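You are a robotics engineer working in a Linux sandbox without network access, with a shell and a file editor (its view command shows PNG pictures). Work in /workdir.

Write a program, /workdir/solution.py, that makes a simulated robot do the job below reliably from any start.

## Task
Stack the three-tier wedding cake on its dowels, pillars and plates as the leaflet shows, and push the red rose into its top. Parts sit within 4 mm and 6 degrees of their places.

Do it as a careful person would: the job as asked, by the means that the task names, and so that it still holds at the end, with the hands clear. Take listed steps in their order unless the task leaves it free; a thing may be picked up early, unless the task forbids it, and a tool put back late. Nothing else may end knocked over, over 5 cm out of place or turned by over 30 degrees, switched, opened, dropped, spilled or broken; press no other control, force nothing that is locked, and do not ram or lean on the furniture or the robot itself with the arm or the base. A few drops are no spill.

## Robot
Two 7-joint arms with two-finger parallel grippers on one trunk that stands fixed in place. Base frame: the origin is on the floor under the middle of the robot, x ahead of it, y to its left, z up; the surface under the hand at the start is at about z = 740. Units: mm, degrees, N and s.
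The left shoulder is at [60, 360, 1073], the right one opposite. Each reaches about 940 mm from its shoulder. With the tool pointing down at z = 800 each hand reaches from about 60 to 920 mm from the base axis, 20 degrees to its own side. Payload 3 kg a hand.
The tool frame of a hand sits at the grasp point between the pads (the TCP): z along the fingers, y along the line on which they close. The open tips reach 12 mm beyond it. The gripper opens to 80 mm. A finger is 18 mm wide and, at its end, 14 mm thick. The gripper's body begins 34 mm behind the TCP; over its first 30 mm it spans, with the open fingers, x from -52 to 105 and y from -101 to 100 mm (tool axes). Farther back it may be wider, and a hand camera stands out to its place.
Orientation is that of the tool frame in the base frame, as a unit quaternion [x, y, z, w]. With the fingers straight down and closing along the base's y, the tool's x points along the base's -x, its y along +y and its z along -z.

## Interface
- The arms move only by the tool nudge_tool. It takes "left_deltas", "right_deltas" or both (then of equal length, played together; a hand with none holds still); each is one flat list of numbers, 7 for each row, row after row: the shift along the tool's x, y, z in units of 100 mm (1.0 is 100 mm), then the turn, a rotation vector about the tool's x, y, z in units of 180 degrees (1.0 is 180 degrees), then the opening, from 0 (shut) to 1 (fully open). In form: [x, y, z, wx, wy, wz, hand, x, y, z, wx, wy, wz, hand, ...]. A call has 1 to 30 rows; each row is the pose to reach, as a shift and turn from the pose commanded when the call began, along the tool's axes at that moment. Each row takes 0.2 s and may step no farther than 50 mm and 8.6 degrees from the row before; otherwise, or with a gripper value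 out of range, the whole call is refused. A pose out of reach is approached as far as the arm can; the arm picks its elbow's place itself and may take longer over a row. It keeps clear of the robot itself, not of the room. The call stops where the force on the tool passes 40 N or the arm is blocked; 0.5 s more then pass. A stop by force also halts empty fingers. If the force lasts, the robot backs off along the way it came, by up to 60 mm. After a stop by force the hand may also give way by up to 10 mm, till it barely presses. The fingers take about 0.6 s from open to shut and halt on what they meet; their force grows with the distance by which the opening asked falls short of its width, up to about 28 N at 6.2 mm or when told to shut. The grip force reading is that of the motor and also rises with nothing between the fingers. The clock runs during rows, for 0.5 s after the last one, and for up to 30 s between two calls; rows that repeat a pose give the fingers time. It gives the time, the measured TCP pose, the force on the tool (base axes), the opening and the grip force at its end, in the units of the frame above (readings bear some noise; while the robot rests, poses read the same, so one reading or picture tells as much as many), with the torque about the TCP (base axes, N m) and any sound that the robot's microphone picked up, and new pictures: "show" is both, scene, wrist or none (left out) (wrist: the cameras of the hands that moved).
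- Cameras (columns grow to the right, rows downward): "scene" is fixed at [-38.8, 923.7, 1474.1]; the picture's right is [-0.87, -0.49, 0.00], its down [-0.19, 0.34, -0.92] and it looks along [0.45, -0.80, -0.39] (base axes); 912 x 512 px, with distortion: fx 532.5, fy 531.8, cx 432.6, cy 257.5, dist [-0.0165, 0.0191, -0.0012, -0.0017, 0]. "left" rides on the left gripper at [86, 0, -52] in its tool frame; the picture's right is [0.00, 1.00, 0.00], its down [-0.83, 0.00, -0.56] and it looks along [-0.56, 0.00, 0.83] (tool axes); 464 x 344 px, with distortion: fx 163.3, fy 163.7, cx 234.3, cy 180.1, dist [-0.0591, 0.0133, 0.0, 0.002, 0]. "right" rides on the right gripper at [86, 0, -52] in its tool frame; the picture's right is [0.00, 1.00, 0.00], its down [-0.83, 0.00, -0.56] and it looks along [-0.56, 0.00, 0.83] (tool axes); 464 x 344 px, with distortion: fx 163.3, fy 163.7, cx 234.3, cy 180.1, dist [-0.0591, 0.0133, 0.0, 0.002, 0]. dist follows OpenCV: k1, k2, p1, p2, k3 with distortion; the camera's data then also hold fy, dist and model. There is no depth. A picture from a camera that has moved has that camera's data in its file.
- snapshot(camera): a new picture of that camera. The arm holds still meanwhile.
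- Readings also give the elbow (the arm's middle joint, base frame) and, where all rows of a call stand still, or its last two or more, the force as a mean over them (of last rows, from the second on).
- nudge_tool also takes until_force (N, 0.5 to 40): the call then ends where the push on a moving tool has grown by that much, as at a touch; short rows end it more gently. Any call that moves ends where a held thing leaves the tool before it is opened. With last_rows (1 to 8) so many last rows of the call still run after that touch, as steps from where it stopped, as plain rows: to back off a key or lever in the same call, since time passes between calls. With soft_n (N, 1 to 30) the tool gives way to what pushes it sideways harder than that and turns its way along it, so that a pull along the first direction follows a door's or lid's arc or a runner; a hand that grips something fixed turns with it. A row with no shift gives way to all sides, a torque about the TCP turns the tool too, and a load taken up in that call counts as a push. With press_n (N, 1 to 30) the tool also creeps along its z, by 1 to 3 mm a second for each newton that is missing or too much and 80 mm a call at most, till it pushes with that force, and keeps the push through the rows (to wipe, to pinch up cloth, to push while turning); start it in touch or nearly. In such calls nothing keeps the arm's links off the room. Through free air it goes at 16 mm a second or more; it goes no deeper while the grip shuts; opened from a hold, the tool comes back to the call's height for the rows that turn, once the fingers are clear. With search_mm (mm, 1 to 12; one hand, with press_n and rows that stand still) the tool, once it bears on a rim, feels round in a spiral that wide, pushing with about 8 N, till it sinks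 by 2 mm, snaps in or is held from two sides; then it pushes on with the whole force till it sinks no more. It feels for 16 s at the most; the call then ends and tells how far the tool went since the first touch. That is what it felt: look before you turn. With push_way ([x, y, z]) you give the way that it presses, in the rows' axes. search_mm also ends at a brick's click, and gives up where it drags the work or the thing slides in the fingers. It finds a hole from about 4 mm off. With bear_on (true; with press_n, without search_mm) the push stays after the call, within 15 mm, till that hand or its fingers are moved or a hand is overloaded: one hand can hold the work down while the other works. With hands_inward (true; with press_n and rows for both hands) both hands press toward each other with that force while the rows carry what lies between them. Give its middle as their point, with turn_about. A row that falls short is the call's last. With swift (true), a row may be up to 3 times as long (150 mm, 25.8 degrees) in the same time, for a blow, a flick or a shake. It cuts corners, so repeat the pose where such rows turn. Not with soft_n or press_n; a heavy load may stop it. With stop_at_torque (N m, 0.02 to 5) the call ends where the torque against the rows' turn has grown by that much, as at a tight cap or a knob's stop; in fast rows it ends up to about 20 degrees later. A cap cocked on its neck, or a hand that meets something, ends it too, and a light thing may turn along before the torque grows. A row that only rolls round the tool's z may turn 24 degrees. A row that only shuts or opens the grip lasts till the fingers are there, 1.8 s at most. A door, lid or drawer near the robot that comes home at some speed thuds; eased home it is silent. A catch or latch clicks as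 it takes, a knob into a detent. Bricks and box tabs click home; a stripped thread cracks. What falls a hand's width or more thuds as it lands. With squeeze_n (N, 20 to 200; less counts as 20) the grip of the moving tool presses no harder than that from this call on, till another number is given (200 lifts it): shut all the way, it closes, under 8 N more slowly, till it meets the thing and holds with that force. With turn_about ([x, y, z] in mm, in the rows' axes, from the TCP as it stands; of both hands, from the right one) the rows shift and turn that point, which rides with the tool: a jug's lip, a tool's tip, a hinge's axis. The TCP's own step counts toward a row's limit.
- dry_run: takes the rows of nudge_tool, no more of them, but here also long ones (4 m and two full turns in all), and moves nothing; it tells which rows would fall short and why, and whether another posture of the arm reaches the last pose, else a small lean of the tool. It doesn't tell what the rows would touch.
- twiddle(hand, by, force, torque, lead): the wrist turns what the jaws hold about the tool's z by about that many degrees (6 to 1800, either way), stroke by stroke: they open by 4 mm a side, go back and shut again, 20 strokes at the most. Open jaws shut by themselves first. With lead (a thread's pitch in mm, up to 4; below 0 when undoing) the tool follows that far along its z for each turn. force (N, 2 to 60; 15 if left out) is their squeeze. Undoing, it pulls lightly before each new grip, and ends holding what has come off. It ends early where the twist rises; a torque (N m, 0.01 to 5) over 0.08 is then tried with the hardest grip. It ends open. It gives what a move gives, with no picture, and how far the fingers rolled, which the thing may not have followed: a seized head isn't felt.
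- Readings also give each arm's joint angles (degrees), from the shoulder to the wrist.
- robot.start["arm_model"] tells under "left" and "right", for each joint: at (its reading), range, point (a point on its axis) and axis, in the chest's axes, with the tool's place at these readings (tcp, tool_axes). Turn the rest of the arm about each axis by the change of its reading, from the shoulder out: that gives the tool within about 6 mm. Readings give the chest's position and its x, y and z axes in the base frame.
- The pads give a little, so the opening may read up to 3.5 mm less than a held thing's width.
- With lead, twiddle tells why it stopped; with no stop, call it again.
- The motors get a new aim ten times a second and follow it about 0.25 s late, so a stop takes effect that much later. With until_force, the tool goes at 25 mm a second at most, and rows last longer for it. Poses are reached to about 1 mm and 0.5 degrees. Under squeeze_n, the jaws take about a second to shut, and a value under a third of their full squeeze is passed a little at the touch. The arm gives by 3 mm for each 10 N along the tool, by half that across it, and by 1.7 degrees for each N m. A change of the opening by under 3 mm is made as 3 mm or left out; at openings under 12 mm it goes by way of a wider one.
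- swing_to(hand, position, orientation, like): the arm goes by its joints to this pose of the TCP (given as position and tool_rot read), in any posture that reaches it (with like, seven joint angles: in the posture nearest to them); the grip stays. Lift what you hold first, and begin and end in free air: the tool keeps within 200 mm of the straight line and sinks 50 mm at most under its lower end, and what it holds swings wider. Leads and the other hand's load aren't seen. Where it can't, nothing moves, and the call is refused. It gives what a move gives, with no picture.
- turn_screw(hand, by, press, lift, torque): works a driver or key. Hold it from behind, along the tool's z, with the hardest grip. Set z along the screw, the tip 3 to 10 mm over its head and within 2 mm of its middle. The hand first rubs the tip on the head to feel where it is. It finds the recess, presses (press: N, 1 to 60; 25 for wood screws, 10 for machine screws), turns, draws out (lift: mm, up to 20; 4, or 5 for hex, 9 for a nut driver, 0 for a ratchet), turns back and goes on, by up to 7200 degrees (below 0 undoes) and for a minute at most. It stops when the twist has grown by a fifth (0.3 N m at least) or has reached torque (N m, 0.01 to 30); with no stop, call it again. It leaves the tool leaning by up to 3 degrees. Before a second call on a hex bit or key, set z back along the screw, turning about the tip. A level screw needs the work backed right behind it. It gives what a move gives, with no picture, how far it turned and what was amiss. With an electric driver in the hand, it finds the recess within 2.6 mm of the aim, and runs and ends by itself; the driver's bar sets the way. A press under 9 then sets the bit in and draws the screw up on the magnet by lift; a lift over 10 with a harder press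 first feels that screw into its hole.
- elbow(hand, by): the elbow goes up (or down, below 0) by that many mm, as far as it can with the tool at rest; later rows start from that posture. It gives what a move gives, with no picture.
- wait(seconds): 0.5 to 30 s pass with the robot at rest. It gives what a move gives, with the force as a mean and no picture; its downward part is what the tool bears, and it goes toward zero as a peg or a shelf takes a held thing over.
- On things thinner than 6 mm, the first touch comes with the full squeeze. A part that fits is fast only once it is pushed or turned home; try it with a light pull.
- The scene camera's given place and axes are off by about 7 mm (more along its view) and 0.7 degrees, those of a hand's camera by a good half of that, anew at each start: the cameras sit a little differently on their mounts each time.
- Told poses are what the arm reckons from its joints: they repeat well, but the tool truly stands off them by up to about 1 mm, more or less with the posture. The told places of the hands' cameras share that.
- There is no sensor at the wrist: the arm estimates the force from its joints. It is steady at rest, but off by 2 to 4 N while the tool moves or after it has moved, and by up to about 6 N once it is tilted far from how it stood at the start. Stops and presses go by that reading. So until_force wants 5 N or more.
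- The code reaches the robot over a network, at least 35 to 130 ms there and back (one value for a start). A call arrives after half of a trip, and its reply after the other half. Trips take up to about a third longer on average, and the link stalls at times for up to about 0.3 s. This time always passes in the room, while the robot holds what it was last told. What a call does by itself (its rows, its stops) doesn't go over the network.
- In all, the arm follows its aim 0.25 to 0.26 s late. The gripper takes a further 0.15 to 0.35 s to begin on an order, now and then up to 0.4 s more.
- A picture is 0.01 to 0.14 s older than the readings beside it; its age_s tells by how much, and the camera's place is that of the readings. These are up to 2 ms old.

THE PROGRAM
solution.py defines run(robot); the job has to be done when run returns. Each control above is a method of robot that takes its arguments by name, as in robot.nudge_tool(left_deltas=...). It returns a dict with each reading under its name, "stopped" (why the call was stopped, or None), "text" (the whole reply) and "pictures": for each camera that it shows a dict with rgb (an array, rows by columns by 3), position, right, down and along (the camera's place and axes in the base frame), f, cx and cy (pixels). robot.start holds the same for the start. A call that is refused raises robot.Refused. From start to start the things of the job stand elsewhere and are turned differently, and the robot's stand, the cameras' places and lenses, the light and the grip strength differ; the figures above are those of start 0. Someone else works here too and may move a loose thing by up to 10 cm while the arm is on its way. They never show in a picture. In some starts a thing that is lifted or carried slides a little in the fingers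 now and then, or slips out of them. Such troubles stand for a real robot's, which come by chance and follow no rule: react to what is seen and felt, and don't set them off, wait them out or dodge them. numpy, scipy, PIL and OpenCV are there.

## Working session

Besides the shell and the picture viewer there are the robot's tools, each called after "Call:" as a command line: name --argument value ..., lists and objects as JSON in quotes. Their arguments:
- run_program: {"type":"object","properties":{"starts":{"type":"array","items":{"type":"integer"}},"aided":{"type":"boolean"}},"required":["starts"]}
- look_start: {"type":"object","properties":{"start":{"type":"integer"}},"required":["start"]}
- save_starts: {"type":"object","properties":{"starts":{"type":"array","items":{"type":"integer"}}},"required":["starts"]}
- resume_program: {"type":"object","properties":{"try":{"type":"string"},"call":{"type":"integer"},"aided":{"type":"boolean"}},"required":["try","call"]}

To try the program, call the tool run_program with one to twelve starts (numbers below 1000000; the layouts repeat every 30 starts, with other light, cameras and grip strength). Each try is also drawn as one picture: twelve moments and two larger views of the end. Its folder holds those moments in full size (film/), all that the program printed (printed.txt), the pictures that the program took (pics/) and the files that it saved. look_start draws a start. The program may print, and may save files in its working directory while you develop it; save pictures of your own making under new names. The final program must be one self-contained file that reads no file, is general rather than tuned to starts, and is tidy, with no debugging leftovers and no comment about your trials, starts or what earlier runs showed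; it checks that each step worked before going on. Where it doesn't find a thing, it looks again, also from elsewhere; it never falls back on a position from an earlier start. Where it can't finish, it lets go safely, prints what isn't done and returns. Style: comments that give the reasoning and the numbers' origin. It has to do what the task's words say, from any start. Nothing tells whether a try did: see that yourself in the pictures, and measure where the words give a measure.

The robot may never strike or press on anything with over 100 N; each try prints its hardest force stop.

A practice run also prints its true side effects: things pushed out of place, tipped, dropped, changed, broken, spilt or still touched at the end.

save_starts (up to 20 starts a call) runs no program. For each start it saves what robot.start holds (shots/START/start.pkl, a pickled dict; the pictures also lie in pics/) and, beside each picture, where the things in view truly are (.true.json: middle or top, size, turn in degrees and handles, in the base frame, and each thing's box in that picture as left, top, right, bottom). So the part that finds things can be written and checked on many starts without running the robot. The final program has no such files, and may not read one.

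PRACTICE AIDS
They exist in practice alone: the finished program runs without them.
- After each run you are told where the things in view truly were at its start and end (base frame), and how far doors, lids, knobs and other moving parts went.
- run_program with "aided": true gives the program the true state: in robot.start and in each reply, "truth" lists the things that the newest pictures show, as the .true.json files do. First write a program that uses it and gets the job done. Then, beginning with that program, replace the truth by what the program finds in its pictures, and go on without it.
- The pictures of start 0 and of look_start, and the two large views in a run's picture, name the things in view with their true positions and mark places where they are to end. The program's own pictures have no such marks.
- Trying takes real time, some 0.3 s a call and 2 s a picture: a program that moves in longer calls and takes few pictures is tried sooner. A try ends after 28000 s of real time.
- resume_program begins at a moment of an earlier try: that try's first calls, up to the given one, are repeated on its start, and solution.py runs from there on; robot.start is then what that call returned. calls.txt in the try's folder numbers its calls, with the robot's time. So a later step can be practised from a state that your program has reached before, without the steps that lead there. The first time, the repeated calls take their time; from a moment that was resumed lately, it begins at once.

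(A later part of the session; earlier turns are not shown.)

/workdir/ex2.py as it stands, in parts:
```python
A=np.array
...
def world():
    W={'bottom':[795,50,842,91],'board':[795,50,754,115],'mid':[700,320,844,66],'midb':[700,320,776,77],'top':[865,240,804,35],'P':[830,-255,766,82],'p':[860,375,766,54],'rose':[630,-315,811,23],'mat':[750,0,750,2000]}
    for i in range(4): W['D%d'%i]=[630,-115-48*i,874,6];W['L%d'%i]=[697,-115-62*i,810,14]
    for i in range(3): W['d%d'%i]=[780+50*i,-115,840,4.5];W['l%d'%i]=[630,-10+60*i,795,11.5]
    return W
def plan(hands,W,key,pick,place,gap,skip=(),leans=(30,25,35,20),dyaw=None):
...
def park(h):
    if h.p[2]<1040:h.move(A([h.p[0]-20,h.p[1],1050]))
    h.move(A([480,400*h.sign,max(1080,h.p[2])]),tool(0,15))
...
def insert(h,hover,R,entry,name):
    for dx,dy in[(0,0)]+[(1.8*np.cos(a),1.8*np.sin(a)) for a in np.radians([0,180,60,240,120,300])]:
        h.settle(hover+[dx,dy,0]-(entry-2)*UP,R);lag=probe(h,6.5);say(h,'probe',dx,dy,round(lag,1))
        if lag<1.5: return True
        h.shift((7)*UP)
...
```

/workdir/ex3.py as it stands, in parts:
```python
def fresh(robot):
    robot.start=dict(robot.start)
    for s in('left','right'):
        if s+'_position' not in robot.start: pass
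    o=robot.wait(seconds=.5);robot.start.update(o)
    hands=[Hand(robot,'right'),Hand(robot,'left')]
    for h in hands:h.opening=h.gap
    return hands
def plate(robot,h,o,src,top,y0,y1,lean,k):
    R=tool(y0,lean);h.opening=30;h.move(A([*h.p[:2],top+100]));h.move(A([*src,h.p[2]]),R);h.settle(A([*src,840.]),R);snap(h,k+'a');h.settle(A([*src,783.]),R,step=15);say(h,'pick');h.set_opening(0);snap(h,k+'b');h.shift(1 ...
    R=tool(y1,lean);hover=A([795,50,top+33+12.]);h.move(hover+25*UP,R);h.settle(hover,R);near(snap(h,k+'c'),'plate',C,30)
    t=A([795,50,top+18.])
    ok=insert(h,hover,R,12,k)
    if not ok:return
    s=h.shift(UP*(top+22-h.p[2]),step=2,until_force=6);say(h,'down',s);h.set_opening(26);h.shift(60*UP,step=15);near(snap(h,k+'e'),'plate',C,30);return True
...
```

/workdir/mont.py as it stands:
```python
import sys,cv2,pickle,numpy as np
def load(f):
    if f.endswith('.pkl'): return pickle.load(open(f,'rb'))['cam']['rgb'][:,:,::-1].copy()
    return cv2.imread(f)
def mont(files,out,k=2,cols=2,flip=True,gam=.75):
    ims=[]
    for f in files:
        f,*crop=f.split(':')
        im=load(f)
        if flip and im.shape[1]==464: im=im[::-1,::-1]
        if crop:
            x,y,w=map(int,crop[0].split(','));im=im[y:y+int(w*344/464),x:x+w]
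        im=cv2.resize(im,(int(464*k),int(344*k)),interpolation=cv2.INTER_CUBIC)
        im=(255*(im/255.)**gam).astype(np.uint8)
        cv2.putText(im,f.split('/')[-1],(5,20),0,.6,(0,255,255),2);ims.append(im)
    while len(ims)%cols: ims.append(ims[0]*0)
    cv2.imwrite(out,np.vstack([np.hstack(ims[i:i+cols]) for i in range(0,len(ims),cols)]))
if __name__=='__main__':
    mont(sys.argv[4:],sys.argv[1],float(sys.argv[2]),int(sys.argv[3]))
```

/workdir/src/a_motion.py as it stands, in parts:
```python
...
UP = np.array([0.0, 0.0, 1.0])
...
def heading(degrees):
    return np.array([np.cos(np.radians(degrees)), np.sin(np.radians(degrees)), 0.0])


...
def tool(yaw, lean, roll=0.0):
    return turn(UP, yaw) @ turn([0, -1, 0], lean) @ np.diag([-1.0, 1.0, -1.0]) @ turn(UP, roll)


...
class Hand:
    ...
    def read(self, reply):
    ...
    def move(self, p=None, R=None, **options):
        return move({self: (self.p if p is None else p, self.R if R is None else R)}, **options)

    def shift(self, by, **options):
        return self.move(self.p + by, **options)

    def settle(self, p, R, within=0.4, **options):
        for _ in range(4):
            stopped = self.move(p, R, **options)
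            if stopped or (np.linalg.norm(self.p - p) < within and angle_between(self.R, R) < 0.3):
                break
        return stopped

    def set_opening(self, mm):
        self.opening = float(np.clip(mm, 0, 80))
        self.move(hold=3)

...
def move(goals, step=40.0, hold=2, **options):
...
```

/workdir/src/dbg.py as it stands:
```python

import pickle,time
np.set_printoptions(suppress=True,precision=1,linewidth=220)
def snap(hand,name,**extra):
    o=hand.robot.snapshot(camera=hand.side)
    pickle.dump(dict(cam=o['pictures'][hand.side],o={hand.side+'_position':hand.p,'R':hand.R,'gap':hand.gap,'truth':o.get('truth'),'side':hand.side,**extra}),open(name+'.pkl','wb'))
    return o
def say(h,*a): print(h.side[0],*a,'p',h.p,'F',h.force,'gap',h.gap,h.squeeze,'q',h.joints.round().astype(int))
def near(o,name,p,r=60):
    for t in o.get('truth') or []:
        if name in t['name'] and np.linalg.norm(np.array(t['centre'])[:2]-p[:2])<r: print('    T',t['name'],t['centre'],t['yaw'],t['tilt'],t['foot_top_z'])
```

```bash
cd /workdir; sed -n 10,22p runs/005_start3/printed.txt | cut -c1-200; grep -n "top\|865" runs/005_start3/solution.py | cut -c1-400
cat > ex5.py <<'E'
LEAN,GAP=46,56
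def fork(c,yaw,depth,lean=LEAN,gap=GAP):
    "c: middle, z = height of the finger's upper corner"
    t=np.radians(lean);f=12*np.sin(t)+9*np.cos(t);u=9*np.sin(t)-12*np.cos(t)
    return A(c,float)-heading(yaw)*(np.sqrt(76.5**2-gap**2/4)-depth+f)-u*UP,tool(yaw,lean,180)
def truth(o,name,p=None):
    ts=[t for t in o['truth'] if name in t['name']]
    if p is not None: ts.sort(key=lambda t:np.linalg.norm(A(t['centre'])[:2]-p[:2]))
    return ts[0] if ts else None
def midtier(robot,hands):
    r,l=hands
    Y={l:-102,r:62};c=A([700,320,0.])
    def go(c,z,depth,name='x',pic=True,who=hands,**k):
        G={h:fork(c+z*UP,Y[h],depth) for h in who};s=move(G,**k)
        print('go',c,z,depth,s,*[(h.p-G[h][0],h.force,h.joints.round().astype(int)) for h in who])
        if pic:near(snap(l,name),'middle',c)
        assert not s
    l.opening=r.opening=GAP
    for h,p in((l,[700,480,1020.]),(r,[640,80,1020.])):
        h.move(A(p),tool(Y[h]*.6,30));h.move(A(p),tool(Y[h],LEAN));say(h,'pre')
        h.move(R=tool(Y[h],LEAN,-90*h.sign),hold=0);h.move(R=tool(Y[h],LEAN,180));say(h,'flip')
    go(c,920,-30,'Ml0');snap(r,'Mr0');go(c,800,-6,pic=False,step=25);go(c,765,-6,'Ml1',step=8);snap(r,'Mr1')
    go(c,765,6,step=4);go(c,765,13,'Ml2',step=2);go(c,780,13,'Ml3',step=4);go(c,840,13,step=10);go(c,940,13,'Ml4',step=15);d=A([795,50,0.])
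    go((c+d)/2,940,13,step=15);go(d,940,13,step=15);z=907+1.5+18*np.sin(np.radians(LEAN));go(d,z,13,'Ml5',step=5);snap(r,'Mr5')
    for h in(r,l):
        for k in(9,6,3,0,-3):
            zz=min(z,908.5+(np.sqrt(82**2-GAP**2/4)-np.sqrt(76.5**2-GAP**2/4)+k)*np.tan(np.radians(LEAN)))
            go(d,zz,k,who=[h],step=2)
        go(d,zz,-20,who=[h],step=8)
    go(d,1030,-50,'Ml9');o=snap(r,'Mr9');near(o,'',d)
    t=truth(o,'middle')
    for h in hands:
        h.move(A([640,50+200*h.sign,1090.]),tool(Y[h]*.8,LEAN,180));h.move(R=tool(Y[h]*.6,LEAN,-90*h.sign),hold=0);h.move(R=tool(Y[h]*.4,30));park(h);say(h,'parked')
    return t
def level1(robot,hands,W,t):
    cx=A([*t['centre'][:2],979.]);a0=t['yaw']+90
    holes=sorted([cx+34*heading(a0+120*i) for i in range(3)],key=lambda p:-p[0]+.1*p[1])
    for kind in('dowel','pillar'):
      for i,hp in enumerate(holes):
        if kind=='dowel': k='d%d'%i;pick=A(W[k][:3],float)-7*UP;below=79;entry=979;w=9;place=hp+(28-7)*UP
        else: k='l%d'%i;pick=A(W[k][:3],float)-12*UP;below=33;entry=dt;w=23;place=hp+33*UP
        h,lean,y0,y1=plan(hands,W,k,pick,place,w)
        o=hands[1-hands.index(h)];safe=max(v[2] for v in W.values())+below+15
        (park(o) if abs(o.p[1])<390 else 0);R=tool(y0,lean);h.opening=w+14;h.move(A([*h.p[:2],max(h.p[2],safe-below+40)]));h.move(A([*pick[:2],h.p[2]]),R);h.settle(pick+60*UP,R);near(snap(h,k+'a'),kind,pick,25);s=h.settle(pick,R,step=15);say(h,'pick',s);h.set_opening(0);snap(h,k+'b');s=h.shift(30*UP,step=10);s=s or h.move(A([*h.p[:2],safe]));say(h,'lifted',s)
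        R=tool(y1,lean);hover=A([*hp[:2],entry+below+10]);s=h.move(A([*hp[:2],safe]),R);h.settle(hover,R);say(h,'hover',s,hover)
        near(snap(h,k+'c'),kind,hp,25)
        if h.gap<3: print('LOST');return
        if not insert(h,hover,R,10,k): print('MISSED');return
        s=h.shift(UP*(place[2]+(6 if kind=='dowel' else 1.5)-h.p[2]),step=5,until_force=6);say(h,'down',s);h.set_opening(w+8);h.shift(50*UP,step=15);oo=snap(h,k+'e');near(oo,kind,hp,25)
        tt=truth(oo,'short cake '+kind,hp);W[k]=[*hp[:2],tt['foot_top_z'][1],w/2]
        if kind=='dowel':dt=W[k][2]
    return True
def run(robot):
    r,l=hands=fresh(robot)
    if not plate(robot,r,l,(830,-255),902,7.5,7.5,30,'P'):return
    t=midtier(robot,hands)
    if t['tilt']>2:return
    W=world()
    for k in list(W):
        if k[0] in 'DLP': del W[k]
    W['P']=[795,50,911,82];W['mid']=[795,50,979,65];W['midb']=[700,320,772,44]
    level1(robot,hands,W,t)
E
cat src/a_motion.py src/dbg.py ex2.py ex3.py ex5.py > solution.py; python3 -c "import solution"
```

```text
r t 21.3 to [ 470. -420.  680.] err [-0.2  0.1  0.2] a 0.2 F [-0.4  -0.83  0.75] M [ 0.22  0.21 -0.01] gap 0.0 32.5 q [ -8  37   0 145   5  -2 -12] 
r t 23.6 to [ 470. -420.  950.] err [0.4 1.4 0.7] a 0.3 F [-1.62 -0.69  0.66] M [ 0.05 -0.08 -0.11] gap 0.0 33.0 q [ -4 -12  -4 152  -1  40  -7] 
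l t 26.2 to [800. 240. 950.] err [-0.2  0.2  0. ] a 0.3 F [ 1.92 -0.05 -0.15] M [-0.23  0.14 -0.01] gap 80.1 0.0 q [ 5 33  5 99 -6 24  4] 
l t 27.8 to [865.5 239.  850. ] err [ 0.2  0.3 -0.2] a 0.2 F [ 1.97 -0.23 -0.6 ] M [ 0.06  0.02 -0.17] gap 80.1 0.1 q [ 5 54  4 77 -6 24  3] 
l t 29.6 to [865.5 239.  792. ] err [ 0.4 -0.1  0.3] a 0.2 F [1.01 0.28 0.56] M [-0.03  0.   -0.07] gap 80.1 0.1 q [ 6 61  4 74 -6 20  3] 
l t 31.6 to [865.5 239.  792. ] err [0.4 0.  0.3] a 0.2 F [0.67 0.51 0.27] M [-0.04  0.   -0.06] gap 72.0 0.1 q [ 6 61  4 74 -6 20  3] 
l t 33.2 to [865.5 239.  792. ] err [0.4 0.  0.3] a 0.2 F [0.71 0.67 0.31] M [-0.03  0.   -0.06] gap 68.0 0.0 q [ 6 61  4 74 -6 20  3] 
l t 34.8 to [865.5 239.  792. ] err [0.4 0.1 0.4] a 0.2 F [0.7  0.75 0.44] M [-0.02 -0.01 -0.04] gap 65.2 1.3 q [ 6 61  4 74 -6 20  3] 
l t 36.0 to [865.5 239.  792. ] err [ 0.3 -0.1  0.6] a 0.2 F [0.67 0.6  0.74] M [-0.11  0.01 -0.05] gap 61.6 2.3 q [ 6 61  4 74 -6 20  3] STOP stopped in row 3 (left hand): the held thing left the too
l t 37.8 to [865.8 238.9 792.6] err [0.  0.  0.1] a 0.0 F [0.9  0.3  0.88] M [ 0.02  0.   -0.07] gap 59.4 3.1 q [ 6 61  4 74 -6 20  3] 
l t 39.6 to [865.8 238.9 832.6] err [-0.1  0.6  0.2] a 0.1 F [-0.28 -1.79 -1.66] M [ 0.26 -0.09  0.14] gap 59.4 3.0 q [ 5 56  4 76 -6 23  3] 
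clock: 41.2
left_position: [865.7, 239.4, 832.7]
3:np.set_printoptions(suppress=True,precision=2,linewidth=200)
40:        print(s.side[0],'t',o['clock'],'to',np.round(p,1),'err',s.p-p,'a %.1f'%np.degrees(Rot.from_matrix(R.T@s.R).magnitude()),'F',s.F,'M',s.M,'gap',s.gap,s.gf,'q',np.round(s.q).astype(int),'STOP '+str(o['stopped']) if o['stopped'] else '',*[l for l in o['text'].split('\n') if not l.startswith(('left_','right_','clock','chest','left joints','right joints'))])
59:            if o['stopped'] or np.linalg.norm(s.p-s.cp)>12 or 'press_n' in kw:
84:            if o['stopped']:s.sync()
85:        if o['stopped']:break
89:        if any(n in t['name'] for n in names): print('   T',t['name'],t['centre'],t['yaw'],t['tilt'],t['foot_top_z'])
99:    # C: top tier
101:    L.move([865.5,239,850]);L.move([865.5,239,792],step=15);L.snap('t0')
```

Call:
resume_program --try "012_start3" --call 260 --aided true

```text
start 3: the program ran to its end; ended at 515 s after 92 calls; force stops 0; side effects: none; picture: runs/021_start3/film.png
truly, at the start (base frame, mm): bottom cake tier middle [795.0, 50.0, 796.0], turned -90.0 degrees; long cake dowel middle [630.0, -115.0, 814.0], turned -90.0 degrees; long cake pillar middle [697.0, -115.0, 780.0], turned -90.0 degrees; long cake dowel middle [630.0, -163.0, 814.0], turned -90.0 degrees; long cake pillar middle [697.0, -177.0, 780.0], turned -90.0 degrees; long cake dowel middle [630.0, -211.0, 814.0], turned -90.0 degrees; long cake pillar middle [697.0, -239.0, 780.0], turned -90.0 degrees; long cake dowel middle [630.0, -259.0, 814.0], turned -90.0 degrees; long cake pillar middle [697.0, -301.0, 780.0], turned -90.0 degrees; large separator plate middle [830.0, -255.0, 765.0], turned -90.0 degrees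; middle cake tier middle [700.0, 320.0, 808.0], turned -90.0 degrees; short cake dowel middle [780.0, -115.0, 797.0], turned -90.0 degrees; short cake pillar middle [630.0, 110.0, 772.0], turned -90.0 degrees; short cake dowel middle [830.0, -115.0, 797.0], turned -90.0 degrees; short cake pillar middle [630.0, 50.0, 772.0], turned -90.0 degrees; short cake dowel middle [880.0, -115.0, 797.0], turned -90.0 degrees
truly, at the end (base frame, mm): bottom cake tier middle [795.0, 50.0, 796.0], turned -90.0 degrees; long cake pillar middle [833.0, 13.0, 872.0], turned -123.0 degrees; long cake pillar middle [759.0, 12.0, 872.0], turned -13.0 degrees; long cake pillar middle [759.0, 86.0, 872.0], turned -48.0 degrees; large separator plate middle [796.0, 49.0, 906.0], turned -90.0 degrees; middle cake tier middle [791.0, 30.0, 955.0], turned -96.0 degrees; short cake dowel middle [780.0, -115.0, 797.0], turned -90.0 degrees; short cake pillar middle [630.0, 110.0, 772.0], turned -90.0 degrees; short cake dowel middle [830.0, -115.0, 797.0], turned -90.0 degrees; short cake pillar middle [630.0, 50.0, 772.0], turned -90.0 degrees; short cake dowel middle [880.0, -115.0, 797.0], turned -90.0 degrees; short cake pillar middle [630.0, -10.0, 772.0], turned -90.0 degrees; small separator plate middle [860.0, 375.0, 765.0], turned -90.0 degrees; top cake tier middle [865.0, 240.0, 777.0], turned -90.0 degrees; large red sugar rose middle [631.0, -314.0, 783.0], turned -90.0 degrees
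12 [904.0, 1012.0]
go [795.  50.   0.] 911.4820712212503 -3 None (array([ 0.8, -0.4,  0.4]), array([ 0. ,  1.6, -0.9]), array([30, 40, -8, 92, 78, 30, 79]))
    T middle cake tier [800.0, 36.0, 957.0] -95.0 11 [907.0, 1008.0]
go [795.  50.   0.] 911.4820712212503 -20 None (array([-0.4,  0.7,  0.4]), array([-0.6,  1.3, -1.2]), array([30, 38, -8, 96, 79, 30, 78]))
    T middle cake tier [799.0, 34.0, 957.0] -95.0 11 [904.0, 1009.0]
go [795.  50.   0.] 921.4481164060957 9 None (array([-1.3, -0.6,  0.4]), array([ 1.5, -0.7,  0.1]), array([ 2, 61, 12, 52, 37, 75, 73]))
    T middle cake tier [793.0, 30.0, 955.0] -96.0 10 [903.0, 1006.0]
go [795.  50.   0.] 920.8018440453654 6 None (array([ 0.4, -0.1,  0.2]), array([ 1.7,  0.3, -0. ]), array([ 2, 61, 12, 52, 37, 75, 73]))
    T middle cake tier [791.0, 30.0, 955.0] -96.0 10 [904.0, 1005.0]
go [795.  50.   0.] 917.6952531039937 3 None (array([0.3, 0.2, 0.5]), array([-0.2, -0.7, -0. ]), array([ 1, 61, 12, 52, 37, 75, 73]))
    T middle cake tier [791.0, 30.0, 955.0] -96.0 10 [904.0, 1005.0]
go [795.  50.   0.] 914.588662162622 0 None (array([-0.2, -0.4, -0.1]), array([ 1.2, -0.2, -0.3]), array([ 1, 62, 12, 52, 37, 75, 73]))
    T middle cake tier [791.0, 30.0, 955.0] -96.0 10 [904.0, 1005.0]
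go [795.  50.   0.] 911.4820712212503 -3 None (array([ 0.1,  0.5, -0.5]), array([ 0.4, -0.3, -0.6]), array([ 1, 62, 12, 51, 37, 75, 72]))
    T middle cake tier [791.0, 30.0, 955.0] -96.0 10 [904.0, 1005.0]
go [795.  50.   0.] 911.4820712212503 -20 None (array([-0.4, -0.2,  0.4]), array([ 0.9,  0.2, -0.7]), array([ 0, 62, 11, 51, 37, 76, 72]))
    T middle cake tier [791.0, 30.0, 955.0] -96.0 10 [904.0, 1005.0]
go [795.  50.   0.] 1030 -50 None (array([-0.1, -1. , -0.2]), array([ 0.8,  1.1, -0.4]), array([ 30,  24, -12, 102,  67,  36,  89])) (array([-0.5,  0.4, -0.5]), array([ 0.9,  0.1, -0.7]), array([-2, 60, 12, 38, 35, 89, 79]))
    T middle cake tier [791.0, 30.0, 955.0] -96.0 10 [904.0, 1005.0]
    T bottom cake tier [795.0, 50.0, 796.0] -90.0 0 [750.0, 842.0]
    T long cake pillar [833.0, 86.0, 872.0] -70.0 0 [842.0, 902.0]
    T large separator plate [796.0, 49.0, 906.0] -90.0 0 [891.0, 921.0]
    T middle cake tier [791.0, 30.0, 955.0] -96.0 10 [904.0, 1005.0]
    T wedding cake board [755.0, 50.0, 758.0] -90.0 0 [740.0, 776.0]
r parked p [ 479.9 -400.6 1089.5] F [0.9 0.5 0.2] gap 56.0 0.0 q [ 15 -33 -20 150 -14  46   5]
l parked p [ 479.5  400.9 1089.5] F [ 0.9 -0.2  0.4] gap 55.7 0.1 q [-22 -32  15 150  14  46 -16]
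```

```bash
cd /workdir; cut -c1-230 runs/021_start3/printed.txt | head -62
```

```text
r pick p [ 830.3 -255.2  783.1] F [-0.6 -1.1  0.8] gap 29.7 0.1 q [ 8 56  0 89 -2  6  2]
r lift p [ 829.3 -255.4  971.9] F [-1.4 -0.8 -0.3] gap 12.9 42.0 q [ 7 35  0 95 -1 20  2]
    T large separator plate [794.0, 50.0, 929.0] -90.0 0 [914.0, 944.0]
r probe 0 0 -0.2 p [795.1  49.8 930.1] F [ 0.5 -2.9  0.1] gap 12.9 41.6 q [ 36  52  -9  70 -10  31  32]
r down None p [795.6  49.9 924. ] F [ 0.6 -0.1  0.9] gap 12.9 41.9 q [ 36  52  -9  70 -10  31  32]
    T large separator plate [795.0, 50.0, 906.0] -90.0 0 [891.0, 921.0]
l pre p [ 700.2  479.6 1019.7] F [ 1.6 -1.7 -1.1] gap 55.7 0.0 q [ -43   40   30   77   20   90 -121]
l flip p [ 700.5  479.7 1019.8] F [ 0.9 -0.5 -1.2] gap 55.7 0.1 q [-24  37   4  75  35  95  51]
r pre p [ 640.6   79.7 1020.3] F [ 0.3  0.6 -0.2] gap 56.0 0.1 q [ -6  31  47 112  10   5 -43]
r flip p [ 640.1   80.1 1020.6] F [-0.1  1.   0.6] gap 56.0 0.0 q [ 23  23  17 107  57  14 103]
go [700. 320.   0.] 920 -30 None (array([-0.5,  0.2, -0.6]), array([ 1.1,  1.1, -0.4]), array([ 43,  48,   6,  83,  56,  10, 111])) (array([-0.8,  0.1,  0.1]), array([ 2.7, -0. , -0.5]), array([-21,  45,   5,  77,  36,  85,  49]))
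    T middle cake tier [700.0, 320.0, 808.0] -90.0 0 [772.0, 844.0]
go [700. 320.   0.] 800 -6 None (array([-0.1, -0. , -0.6]), array([-0.5,  1. , -0.2]), array([ 44,  67,   7,  65,  60,   8, 105])) (array([-0. , -0.8, -0.2]), array([ 1.5, -0.8, -1. ]), array([-19,  55,   5,  78,  37,  75,  44]))
go [700. 320.   0.] 765 -6 None (array([ 0. , -0.5,  0.4]), array([0.4, 1.2, 0.4]), array([ 43,  72,   8,  61,  60,   7, 103])) (array([ 0.2,  0.4, -0.2]), array([ 1. ,  0.5, -0. ]), array([-18,  59,   5,  76,  37,  74,  43]))
    T middle cake tier [700.0, 320.0, 808.0] -90.0 0 [772.0, 844.0]
go [700. 320.   0.] 765 6 None (array([-0.3,  0.1, -0.3]), array([-1. ,  1.7,  0.6]), array([ 46,  75,   4,  56,  58,   9, 109])) (array([-0.2,  0.5,  0.3]), array([ 0.2, -0.2, -0.3]), array([-18,  57,   6,  79,  38,  72,  43]))
    T middle cake tier [700.0, 320.0, 808.0] -90.0 0 [772.0, 844.0]
go [700. 320.   0.] 765 13 None (array([-0.3, -1.8, -1.6]), array([-4. , -4.9, -3.3]), array([ 46,  76,   3,  53,  56,  10, 112])) (array([ 0.8,  3.2, -0.6]), array([ 4.8,  5.4, -2.2]), array([-18,  57,   6,  79,  38,  71,  43]))
    T middle cake tier [701.0, 320.0, 810.0] -91.0 0 [773.0, 846.0]
go [700. 320.   0.] 780 13 None (array([0.9, 1. , 0.5]), array([-0.4, -2.5, -2.6]), array([ 47,  74,   2,  55,  56,  11, 112])) (array([-0.7, -1.5, -0.3]), array([ 2.7,  2.9, -3.7]), array([-17,  55,   6,  81,  38,  72,  44]))
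    T middle cake tier [700.0, 318.0, 828.0] -92.0 1 [791.0, 865.0]
go [700. 320.   0.] 840 13 None (array([-0.3,  0.4, -0.1]), array([-0.5,  0.1, -3.7]), array([ 47,  65,   1,  63,  56,  12, 114])) (array([-0.7, -2.2, -0.1]), array([ 1.1, -0.4, -3.5]), array([-18,  48,   6,  83,  38,  75,  46]))
    T middle cake tier [699.0, 317.0, 888.0] -92.0 1 [851.0, 925.0]
go [700. 320.   0.] 940 13 None (array([-0.3,  0.6,  1. ]), array([ 0. ,  0.4, -3.8]), array([ 56,  55, -14,  69,  62,  20, 119])) (array([ 0.4,  0.4, -0.4]), array([ 0.8,  0.5, -3.8]), array([-18,  39,   6,  84,  37,  82,  51]))
    T middle cake tier [700.0, 318.0, 987.0] -92.0 2 [948.0, 1027.0]
go [747.5 185.    0. ] 940 13 None (array([-0.1, -1.1,  0. ]), array([-1.1, -2.2, -1. ]), array([43, 44, -8, 84, 70, 23, 97])) (array([-0.2, -0.2,  0.9]), array([ 2.7,  3. , -4. ]), array([-9, 45, 10, 76, 39, 76, 61]))
    T middle cake tier [747.0, 182.0, 987.0] -92.0 1 [948.0, 1025.0]
go [795.  50.   0.] 940 13 None (array([ 0.2, -0.5, -0.4]), array([-1.5, -2.8, -2.7]), array([ 32,  39, -10,  90,  74,  32,  85])) (array([0.2, 0.2, 0.1]), array([ 1.4,  3. , -3.6]), array([ 2, 59, 12, 52, 37, 76, 75]))
    T middle cake tier [795.0, 47.0, 986.0] -92.0 2 [947.0, 1025.0]
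go [795.  50.   0.] 921.4481164060957 13 None (array([ 0.5, -0.3,  0.2]), array([-3.1, -2. , -2.8]), array([31, 41, -8, 89, 76, 31, 83])) (array([ 0.1,  0.1, -0. ]), array([ 2.5,  2.6, -3.3]), array([ 2, 61, 12, 53, 37, 74, 74]))
    T middle cake tier [795.0, 47.0, 968.0] -92.0 2 [929.0, 1007.0]
go [795.  50.   0.] 921.4481164060957 9 None (array([0.1, 2.1, 0.2]), array([ 0.3,  0.2, -3. ]), array([31, 41, -8, 90, 76, 31, 82]))
    T middle cake tier [794.0, 46.0, 968.0] -92.0 2 [928.0, 1007.0]
go [795.  50.   0.] 920.8018440453654 6 None (array([ 0.4,  0.1, -0.2]), array([-1.2,  0.5, -2.3]), array([31, 40, -8, 91, 76, 31, 82]))
    T middle cake tier [793.0, 43.0, 965.0] -93.0 3 [923.0, 1007.0]
go [795.  50.   0.] 917.6952531039937 3 None (array([-0.5,  0.4,  0.1]), array([-0.9, -0.1, -1.9]), array([31, 40, -8, 91, 76, 31, 81]))
    T middle cake tier [792.0, 40.0, 962.0] -93.0 3 [920.0, 1004.0]
go [795.  50.   0.] 914.588662162622 0 None (array([-0.3, -0.2,  0. ]), array([ 0.3,  1.2, -1.1]), array([31, 40, -8, 92, 78, 30, 80]))
    T middle cake tier [801.0, 38.0, 958.0] -95.0 12 [904.0, 1012.0]
go [795.  50.   0.] 911.4820712212503 -3 None (array([ 0.8, -0.4,  0.4]), array([ 0. ,  1.6, -0.9]), array([30, 40, -8, 92, 78, 30, 79]))
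    T middle cake tier [800.0, 36.0, 957.0] -95.0 11 [907.0, 1008.0]
go [795.  50.   0.] 911.4820712212503 -20 None (array([-0.4,  0.7,  0.4]), array([-0.6,  1.3, -1.2]), array([30, 38, -8, 96, 79, 30, 78]))
    T middle cake tier [799.0, 34.0, 957.0] -95.0 11 [904.0, 1009.0]
go [795.  50.   0.] 921.4481164060957 9 None (array([-1.3, -0.6,  0.4]), array([ 1.5, -0.7,  0.1]), array([ 2, 61, 12, 52, 37, 75, 73]))
    T middle cake tier [793.0, 30.0, 955.0] -96.0 10 [903.0, 1006.0]
go [795.  50.   0.] 920.8018440453654 6 None (array([ 0.4, -0.1,  0.2]), array([ 1.7,  0.3, -0. ]), array([ 2, 61, 12, 52, 37, 75, 73]))
    T middle cake tier [791.0, 30.0, 955.0] -96.0 10 [904.0, 1005.0]
go [795.  50.   0.] 917.6952531039937 3 None (array([0.3, 0.2, 0.5]), array([-0.2, -0.7, -0. ]), array([ 1, 61, 12, 52, 37, 75, 73]))
    T middle cake tier [791.0, 30.0, 955.0] -96.0 10 [904.0, 1005.0]
go [795.  50.   0.] 914.588662162622 0 None (array([-0.2, -0.4, -0.1]), array([ 1.2, -0.2, -0.3]), array([ 1, 62, 12, 52, 37, 75, 73]))
    T middle cake tier [791.0, 30.0, 955.0] -96.0 10 [904.0, 1005.0]
go [795.  50.   0.] 911.4820712212503 -3 None (array([ 0.1,  0.5, -0.5]), array([ 0.4, -0.3, -0.6]), array([ 1, 62, 12, 51, 37, 75, 72]))
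    T middle cake tier [791.0, 30.0, 955.0] -96.0 10 [904.0, 1005.0]
go [795.  50.   0.] 911.4820712212503 -20 None (array([-0.4, -0.2,  0.4]), array([ 0.9,  0.2, -0.7]), array([ 0, 62, 11, 51, 37, 76, 72]))
    T middle cake tier [791.0, 30.0, 955.0] -96.0 10 [904.0, 1005.0]
go [795.  50.   0.] 1030 -50 None (array([-0.1, -1. , -0.2]), array([ 0.8,  1.1, -0.4]), array([ 30,  24, -12, 102,  67,  36,  89])) (array([-0.5,  0.4, -0.5]), array([ 0.9,  0.1, -0.7]), array([-2, 60, 12, 38, 35, 89, 79]))
    T middle cake tier [791.0, 30.0, 955.0] -96.0 10 [904.0, 1005.0]
    T bottom cake tier [795.0, 50.0, 796.0] -90.0 0 [750.0, 842.0]
    T long cake pillar [833.0, 86.0, 872.0] -70.0 0 [842.0, 902.0]
    T large separator plate [796.0, 49.0, 906.0] -90.0 0 [891.0, 921.0]
    T middle cake tier [791.0, 30.0, 955.0] -96.0 10 [904.0, 1005.0]
    T wedding cake board [755.0, 50.0, 758.0] -90.0 0 [740.0, 776.0]
```

```bash
cd /workdir; D=runs/021_start3; python3 mont.py v/a.png 1.0 3 $D/Ml1.pkl $D/Mr1.pkl $D/Ml2.pkl $D/Ml4.pkl $D/Ml5.pkl $D/Mr5.pkl runs/020_start3/Ml1.pkl runs/020_start3/Mr1.pkl $D/Mr9.pkl
```

```text
(no output)
```

View /workdir/v/a.png

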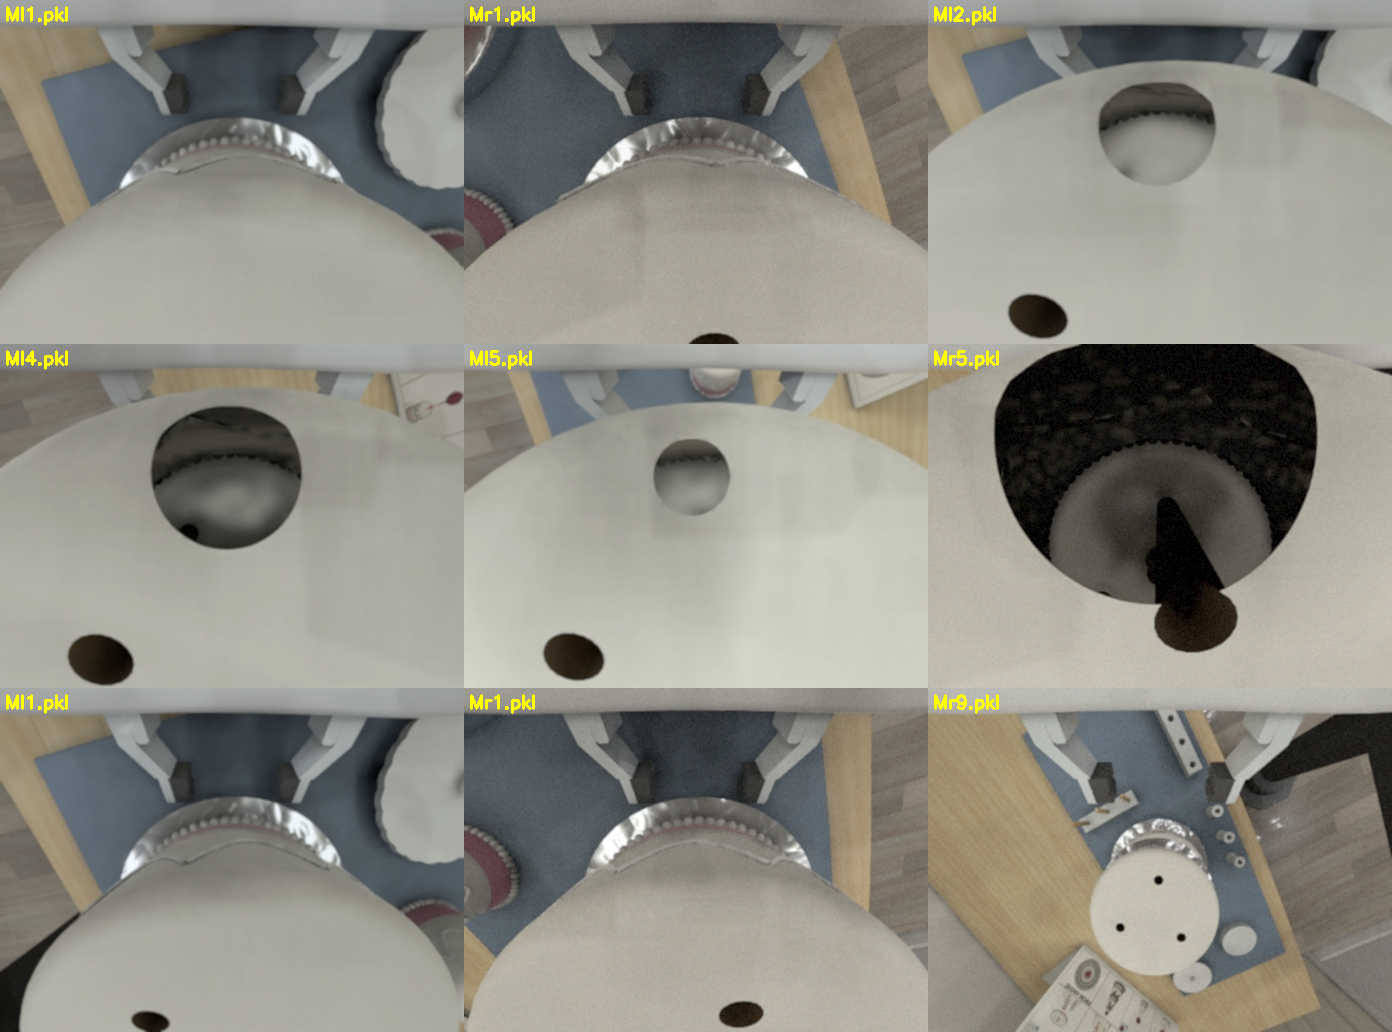

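```bash
cd /workdir; python3 - <<'E'
s=open('ex5.py').read()
a=s.index('def midtier');b=s.index("    t=truth(o,'middle')")
s=s[:a]+'''def midtier(robot,hands):
    r,l=hands
    Y={l:-97,r:66};LE={l:55,r:42};c=A([700,320,0.])
    def go(c,z,depth,name='x',pic=True,who=hands,corner=False,**k):
        G={h:fork(c+(z-(0 if corner else depth/np.tan(np.radians(LE[h]))))*UP,Y[h],depth,LE[h]) for h in who};s=move(G,**k)
        print('go',c,round(z,1),depth,s,*[(h.p-G[h][0],h.force) for h in who])
        if pic:near(snap(l,name),'middle',c)
        assert not s
    l.opening=r.opening=GAP
    for h,p in((l,[700,480,1020.]),(r,[640,80,1020.])):
        h.move(A(p),tool(Y[h]*.6,30));h.move(A(p),tool(Y[h],LE[h]));say(h,'pre')
        h.move(R=tool(Y[h],LE[h],-90*h.sign),hold=0);h.move(R=tool(Y[h],LE[h],180));say(h,'flip')
    go(c,800,-6,pic=False,step=25,corner=True);go(c,765,-6,'Ml1',step=8);snap(r,'Mr1')
    go(c,772,8,'Ml2',step=4);snap(r,'Mr2');go(c,786,9,'Ml3',step=3);snap(r,'Mr3');go(c,850,9,step=10);go(c,948,9,'Ml4',step=15);d=A([795,50,0.])
    go((c+d)/2,948,9,step=15);go(d,948,9,step=15);go(d,930,9,'Ml5',step=5);snap(r,'Mr5')
    for h in(r,l):
        t=np.radians(LE[h])
        for k in(7,5,3,1,-3):
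            zz=908.5+min(18*np.sin(t),(np.sqrt(82**2-GAP**2/4)-np.sqrt(76.5**2-GAP**2/4)+k)*np.tan(t))
            go(d,zz,k,who=[h],step=1.5,corner=True)
        go(d,zz,-20,who=[h],step=8,corner=True)
    go(d,1030,-50,'Ml9',corner=True);o=snap(r,'Mr9');near(o,'middle',d)
'''+s[b:]
open('ex5.py','w').write(s)
E
cat src/a_motion.py src/dbg.py ex2.py ex3.py ex5.py > solution.py; python3 -c "import solution"
```

```text
(no output)
```

Call:
resume_program --try "012_start3" --call 260 --aided true

```text
start 3: the program ran to its end; ended at 755 s after 262 calls; force stops 0; side effects: none; picture: runs/022_start3/film.png
truly, at the start (base frame, mm): bottom cake tier middle [795.0, 50.0, 796.0], turned -90.0 degrees; long cake dowel middle [630.0, -115.0, 814.0], turned -90.0 degrees; long cake pillar middle [697.0, -115.0, 780.0], turned -90.0 degrees; long cake dowel middle [630.0, -163.0, 814.0], turned -90.0 degrees; long cake pillar middle [697.0, -177.0, 780.0], turned -90.0 degrees; long cake dowel middle [630.0, -211.0, 814.0], turned -90.0 degrees; long cake pillar middle [697.0, -239.0, 780.0], turned -90.0 degrees; long cake dowel middle [630.0, -259.0, 814.0], turned -90.0 degrees; long cake pillar middle [697.0, -301.0, 780.0], turned -90.0 degrees; large separator plate middle [830.0, -255.0, 765.0], turned -90.0 degrees; middle cake tier middle [700.0, 320.0, 808.0], turned -90.0 degrees; short cake dowel middle [780.0, -115.0, 797.0], turned -90.0 degrees; short cake pillar middle [630.0, 110.0, 772.0], turned -90.0 degrees; short cake dowel middle [830.0, -115.0, 797.0], turned -90.0 degrees; short cake pillar middle [630.0, 50.0, 772.0], turned -90.0 degrees; short cake dowel middle [880.0, -115.0, 797.0], turned -90.0 degrees
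truly, at the end (base frame, mm): bottom cake tier middle [795.0, 50.0, 796.0], turned -90.0 degrees; long cake pillar middle [832.0, 14.0, 872.0], turned -122.0 degrees; long cake pillar middle [758.0, 14.0, 872.0], turned -13.0 degrees; long cake pillar middle [759.0, 87.0, 872.0], turned -46.0 degrees; large separator plate middle [796.0, 51.0, 906.0], turned -90.0 degrees; middle cake tier middle [795.0, 51.0, 943.0], turned -90.0 degrees; short cake pillar middle [778.0, 80.0, 1001.0], turned -87.0 degrees; short cake pillar middle [778.0, 21.0, 1001.0], turned -97.0 degrees; short cake pillar middle [829.0, 51.0, 1001.0], turned -139.0 degrees; small separator plate middle [860.0, 375.0, 765.0], turned -90.0 degrees; top cake tier middle [865.0, 240.0, 777.0], turned -90.0 degrees; large red sugar rose middle [631.0, -314.0, 783.0], turned -90.0 degrees; wedding cake board middle [755.0, 50.0, 758.0], turned -90.0 degrees
[630.2  -9.8 783.2] F [ 1.3  1.1 -0.7] gap 36.7 0.1 q [  3  54  40  98 -84  54 118]
l lifted None p [ 628.7   -9.3 1056.5] F [0.6 0.1 0.3] gap 20.4 41.7 q [-10  30  59  99 -61  67  97]
l hover None [ 829.   51. 1052.] p [ 829.2   51.6 1051.8] F [ 1.4 -0.3  0.2] gap 20.4 42.0 q [-15  57  62  70 -62  52  26]
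    T short cake pillar [829.0, 52.0, 1041.0] -139.0 0 [1019.0, 1064.0]
l probe 0 0 -0.1 p [ 829.4   51.1 1037.3] F [ 1.7 -1.7 -1.4] gap 20.4 41.9 q [-15  58  61  71 -62  50  27]
l down None p [ 829.4   51.1 1013.8] F [ 1.6 -0.9  0.5] gap 20.4 41.6 q [-15  59  59  72 -63  48  28]
    T short cake pillar [829.0, 51.0, 1001.0] -139.0 0 [979.0, 1024.0]
l1 right [30.  35.7 28.  14.  11.1]
    T short cake pillar [630.0, 50.0, 772.0] -90.0 0 [750.0, 795.0]
r pick None p [629.8  50.2 783. ] F [ 0.  -0.   0.5] gap 37.0 0.0 q [ 38  46   0 108  17  -5 -15]
r lifted None p [ 629.7   49.6 1071.9] F [-0.7  0.1 -0.3] gap 20.2 42.6 q [ 51  15 -16 110   8  26  -6]
r hover None [ 778.    21.6 1052. ] p [ 777.7   21.7 1051.5] F [-0.  -2.6 -0. ] gap 20.2 41.6 q [ 41  37 -17  80  15  35  -8]
    T long cake pillar [758.0, 14.0, 872.0] -13.0 0 [842.0, 902.0]
    T short cake pillar [778.0, 22.0, 1042.0] -97.0 0 [1019.0, 1064.0]
r probe 0 0 0.8 p [ 777.7   21.6 1038.4] F [-0.7 -1.   1. ] gap 20.2 42.3 q [ 40  38 -16  81  16  34  -9]
r down None p [ 778.    21.6 1012.9] F [-0.9  0.4 -0.4] gap 20.2 42.4 q [ 40  39 -15  82  16  31  -9]
    T long cake pillar [758.0, 14.0, 872.0] -13.0 0 [842.0, 902.0]
    T short cake pillar [778.0, 21.0, 1001.0] -97.0 0 [979.0, 1024.0]
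l2 left [ 30.  -23.7 -21.3  14.   11.1]
    T short cake pillar [630.0, 110.0, 772.0] -90.0 0 [750.0, 795.0]
l pick None p [629.6 108.9 783.7] F [ 1.3 -0.4 -1.7] gap 37.5 0.0 q [ -24   51   42  114 -108   19   78]
l lifted None p [ 630.   111.1 1073.1] F [0.8 0.3 0.1] gap 20.7 42.3 q [-60  26  87 124 -50  32  33]
l hover None [ 778.    80.4 1052. ] p [ 777.4   80.4 1052.2] F [ 0.5 -0.6 -0.1] gap 20.7 41.9 q [-25  44  60  90 -56  42  30]
    T long cake pillar [759.0, 87.0, 872.0] -46.0 0 [842.0, 902.0]
    T short cake pillar [778.0, 80.0, 1041.0] -87.0 1 [1018.0, 1064.0]
l probe 0 0 -0.8 p [ 777.7   80.8 1036.7] F [ 0.8 -0.7  1.3] gap 20.7 41.4 q [-24  45  58  90 -57  41  30]
l down None p [ 778.    80.  1013.9] F [ 1.3 -0.4 -0.4] gap 20.7 42.0 q [-23  46  56  91 -58  39  32]
    T long cake pillar [759.0, 87.0, 872.0] -46.0 0 [842.0, 902.0]
    T short cake pillar [778.0, 80.0, 1001.0] -87.0 0 [979.0, 1024.0]
```

```bash
cd /workdir; cut -c1-170 runs/022_start3/printed.txt | sed -n 11,62p
```

```text
go [700. 320.   0.] 800 -6 None (array([-0.8, -0.9, -0.5]), array([ 0.7,  1.1, -0.3])) (array([-0.3,  0. , -0.6]), array([ 1.3, -1.5, -0.5]))
go [700. 320.   0.] 765 -6 None (array([0.8, 0.2, 0.4]), array([-0.3,  1.3, -0.4])) (array([-0.1,  0. ,  0.5]), array([ 0.3, -0.8, -0.5]))
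    T middle cake tier [700.0, 320.0, 808.0] -90.0 0 [772.0, 844.0]
go [700. 320.   0.] 772 8 None (array([-0.5, -0.2,  0.1]), array([1.3, 1.1, 0.2])) (array([ 0.2, -0. , -0.6]), array([ 2.2, -0.3, -0.2]))
    T middle cake tier [700.0, 320.0, 808.0] -90.0 0 [772.0, 844.0]
go [700. 320.   0.] 786 9 None (array([-0. , -1.1, -2.4]), array([ 0.6, -2.4, -3.4])) (array([0.7, 1.7, 0.3]), array([ 3.1,  2.1, -4. ]))
    T middle cake tier [701.0, 319.0, 819.0] -90.0 2 [781.0, 858.0]
go [700. 320.   0.] 850 9 None (array([-0.3, -0.4,  0.8]), array([-1.4, -4.2, -2.3])) (array([-0.4,  0.3, -0.3]), array([ 2.3,  3.1, -3. ]))
    T middle cake tier [700.0, 321.0, 885.0] -90.0 1 [848.0, 922.0]
go [700. 320.   0.] 948 9 None (array([ 0.2, -0.6,  0.1]), array([-1.3, -3.8, -2.1])) (array([-0.4, -0.5, -0.6]), array([ 2.9,  5. , -3. ]))
    T middle cake tier [700.0, 321.0, 983.0] -90.0 1 [946.0, 1021.0]
go [747.5 185.    0. ] 948 9 None (array([-0.2,  0.3, -0.3]), array([-1.4, -2.3, -3.5])) (array([-0.1, -0.6,  0.5]), array([ 3.3,  3.8, -3.2]))
    T middle cake tier [748.0, 186.0, 984.0] -90.0 2 [945.0, 1023.0]
go [795.  50.   0.] 948 9 None (array([0.9, 1.1, 0.6]), array([-1.9, -0.8, -4.2])) (array([-0.1,  0.1,  1. ]), array([ 2.4,  4.1, -2.8]))
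    T middle cake tier [797.0, 52.0, 985.0] -89.0 2 [946.0, 1023.0]
go [795.  50.   0.] 930 9 None (array([-0.1, -0.2,  0.3]), array([-2. , -0.5, -2.4])) (array([-0.7, -0.9,  0.2]), array([ 1.9,  1.4, -2.7]))
    T middle cake tier [796.0, 51.0, 966.0] -90.0 1 [928.0, 1004.0]
go [795.  50.   0.] 920.1 7 None (array([-0.1,  1.4, -0.2]), array([-0.1,  0.6, -2.3]))
    T middle cake tier [795.0, 50.0, 966.0] -90.0 2 [927.0, 1005.0]
go [795.  50.   0.] 918.3 5 None (array([0.7, 0.2, 0.5]), array([ 0. ,  0.7, -2.2]))
    T middle cake tier [795.0, 49.0, 963.0] -89.0 3 [922.0, 1005.0]
go [795.  50.   0.] 916.5 3 None (array([-0.4, -0.5, -0.3]), array([-0.1, -0.5, -2. ]))
    T middle cake tier [794.0, 47.0, 960.0] -90.0 5 [916.0, 1005.0]
go [795.  50.   0.] 914.7 1 None (array([-0.2, -0.3, -0.3]), array([-0.7,  0.2, -2.2]))
    T middle cake tier [798.0, 43.0, 957.0] -90.0 11 [903.0, 1010.0]
go [795.  50.   0.] 911.1 -3 None (array([0.6, 0. , 0.8]), array([ 0.9, -0.3,  0.9]))
    T middle cake tier [793.0, 42.0, 954.0] -91.0 9 [905.0, 1003.0]
go [795.  50.   0.] 911.1 -20 None (array([-0.3,  0.6,  0. ]), array([ 0.4,  0.7, -0.1]))
    T middle cake tier [793.0, 42.0, 954.0] -90.0 9 [905.0, 1002.0]
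go [795.  50.   0.] 923.2 7 None (array([ 0. , -0.8, -0.4]), array([-0.6, -0.4, -2.6]))
    T middle cake tier [794.0, 43.0, 953.0] -91.0 8 [905.0, 1000.0]
go [795.  50.   0.] 923.2 5 None (array([ 0. , -0.5, -0.2]), array([ 0.8,  1.4, -3.2]))
    T middle cake tier [794.0, 43.0, 951.0] -91.0 7 [905.0, 997.0]
go [795.  50.   0.] 921.2 3 None (array([0.1, 0.3, 1.2]), array([-0.3, -1.2, -0.7]))
    T middle cake tier [795.0, 51.0, 943.0] -90.0 0 [907.0, 979.0]
go [795.  50.   0.] 918.3 1 None (array([-0.1,  0.6, -0.2]), array([ 1.8, -1.9, -0.5]))
    T middle cake tier [795.0, 51.0, 943.0] -90.0 0 [907.0, 979.0]
go [795.  50.   0.] 912.6 -3 None (array([-0.2, -0.3,  0.1]), array([ 1.1, -1.3, -0.4]))
    T middle cake tier [795.0, 51.0, 943.0] -90.0 0 [907.0, 979.0]
go [795.  50.   0.] 912.6 -20 None (array([-0.1,  0.3, -0.3]), array([ 1.7, -0.4, -0.7]))
    T middle cake tier [795.0, 51.0, 943.0] -90.0 0 [907.0, 979.0]
go [795.  50.   0.] 1030 -50 None (array([-0.4, -0.4,  0.2]), array([-0.2,  1. ,  0.1])) (array([-0.3, -0.5, -0.2]), array([ 1. , -0.1, -1.1]))
    T middle cake tier [795.0, 51.0, 943.0] -90.0 0 [907.0, 979.0]
    T middle cake tier [795.0, 51.0, 943.0] -90.0 0 [907.0, 979.0]
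r parked p [ 480.2 -400.5 1090.3] F [-0.7 -1.8 -1.1] gap 55.7 0.0 q [ 20 -34 -25 150 -17  47   7]
l parked p [ 479.6  400.  1090.7] F [ 1.1  0.8 -0.2] gap 55.7 0.1 q [-23 -32  16 150  14  46 -17]
d0 right [35.  26.3 28.1 13.7  6. ]
    T short cake dowel [780.0, -115.0, 797.0] -90.0 0 [754.0, 840.0]
r pick None p [ 780.2 -115.4  832.8] F [0.5 0.5 0.5] gap 22.7 0.1 q [ 19  48   3  96  35   2 -40]
r lifted None p [ 780.  -114.4 1072.7] F [ 1.2 -0.6  0.5] gap 7.8 41.9 q [ 33  25 -15  98  24  25 -24]
r hover None [ 829.   51. 1068.] p [ 829.    51.1 1068. ] F [-0.3  0.2 -0.9] gap 7.8 42.0 q [ 39  49 -18  59  18  38  -8]
    T short cake dowel [829.0, 51.0, 1033.0] -88.0 0 [990.0, 1076.0]
```

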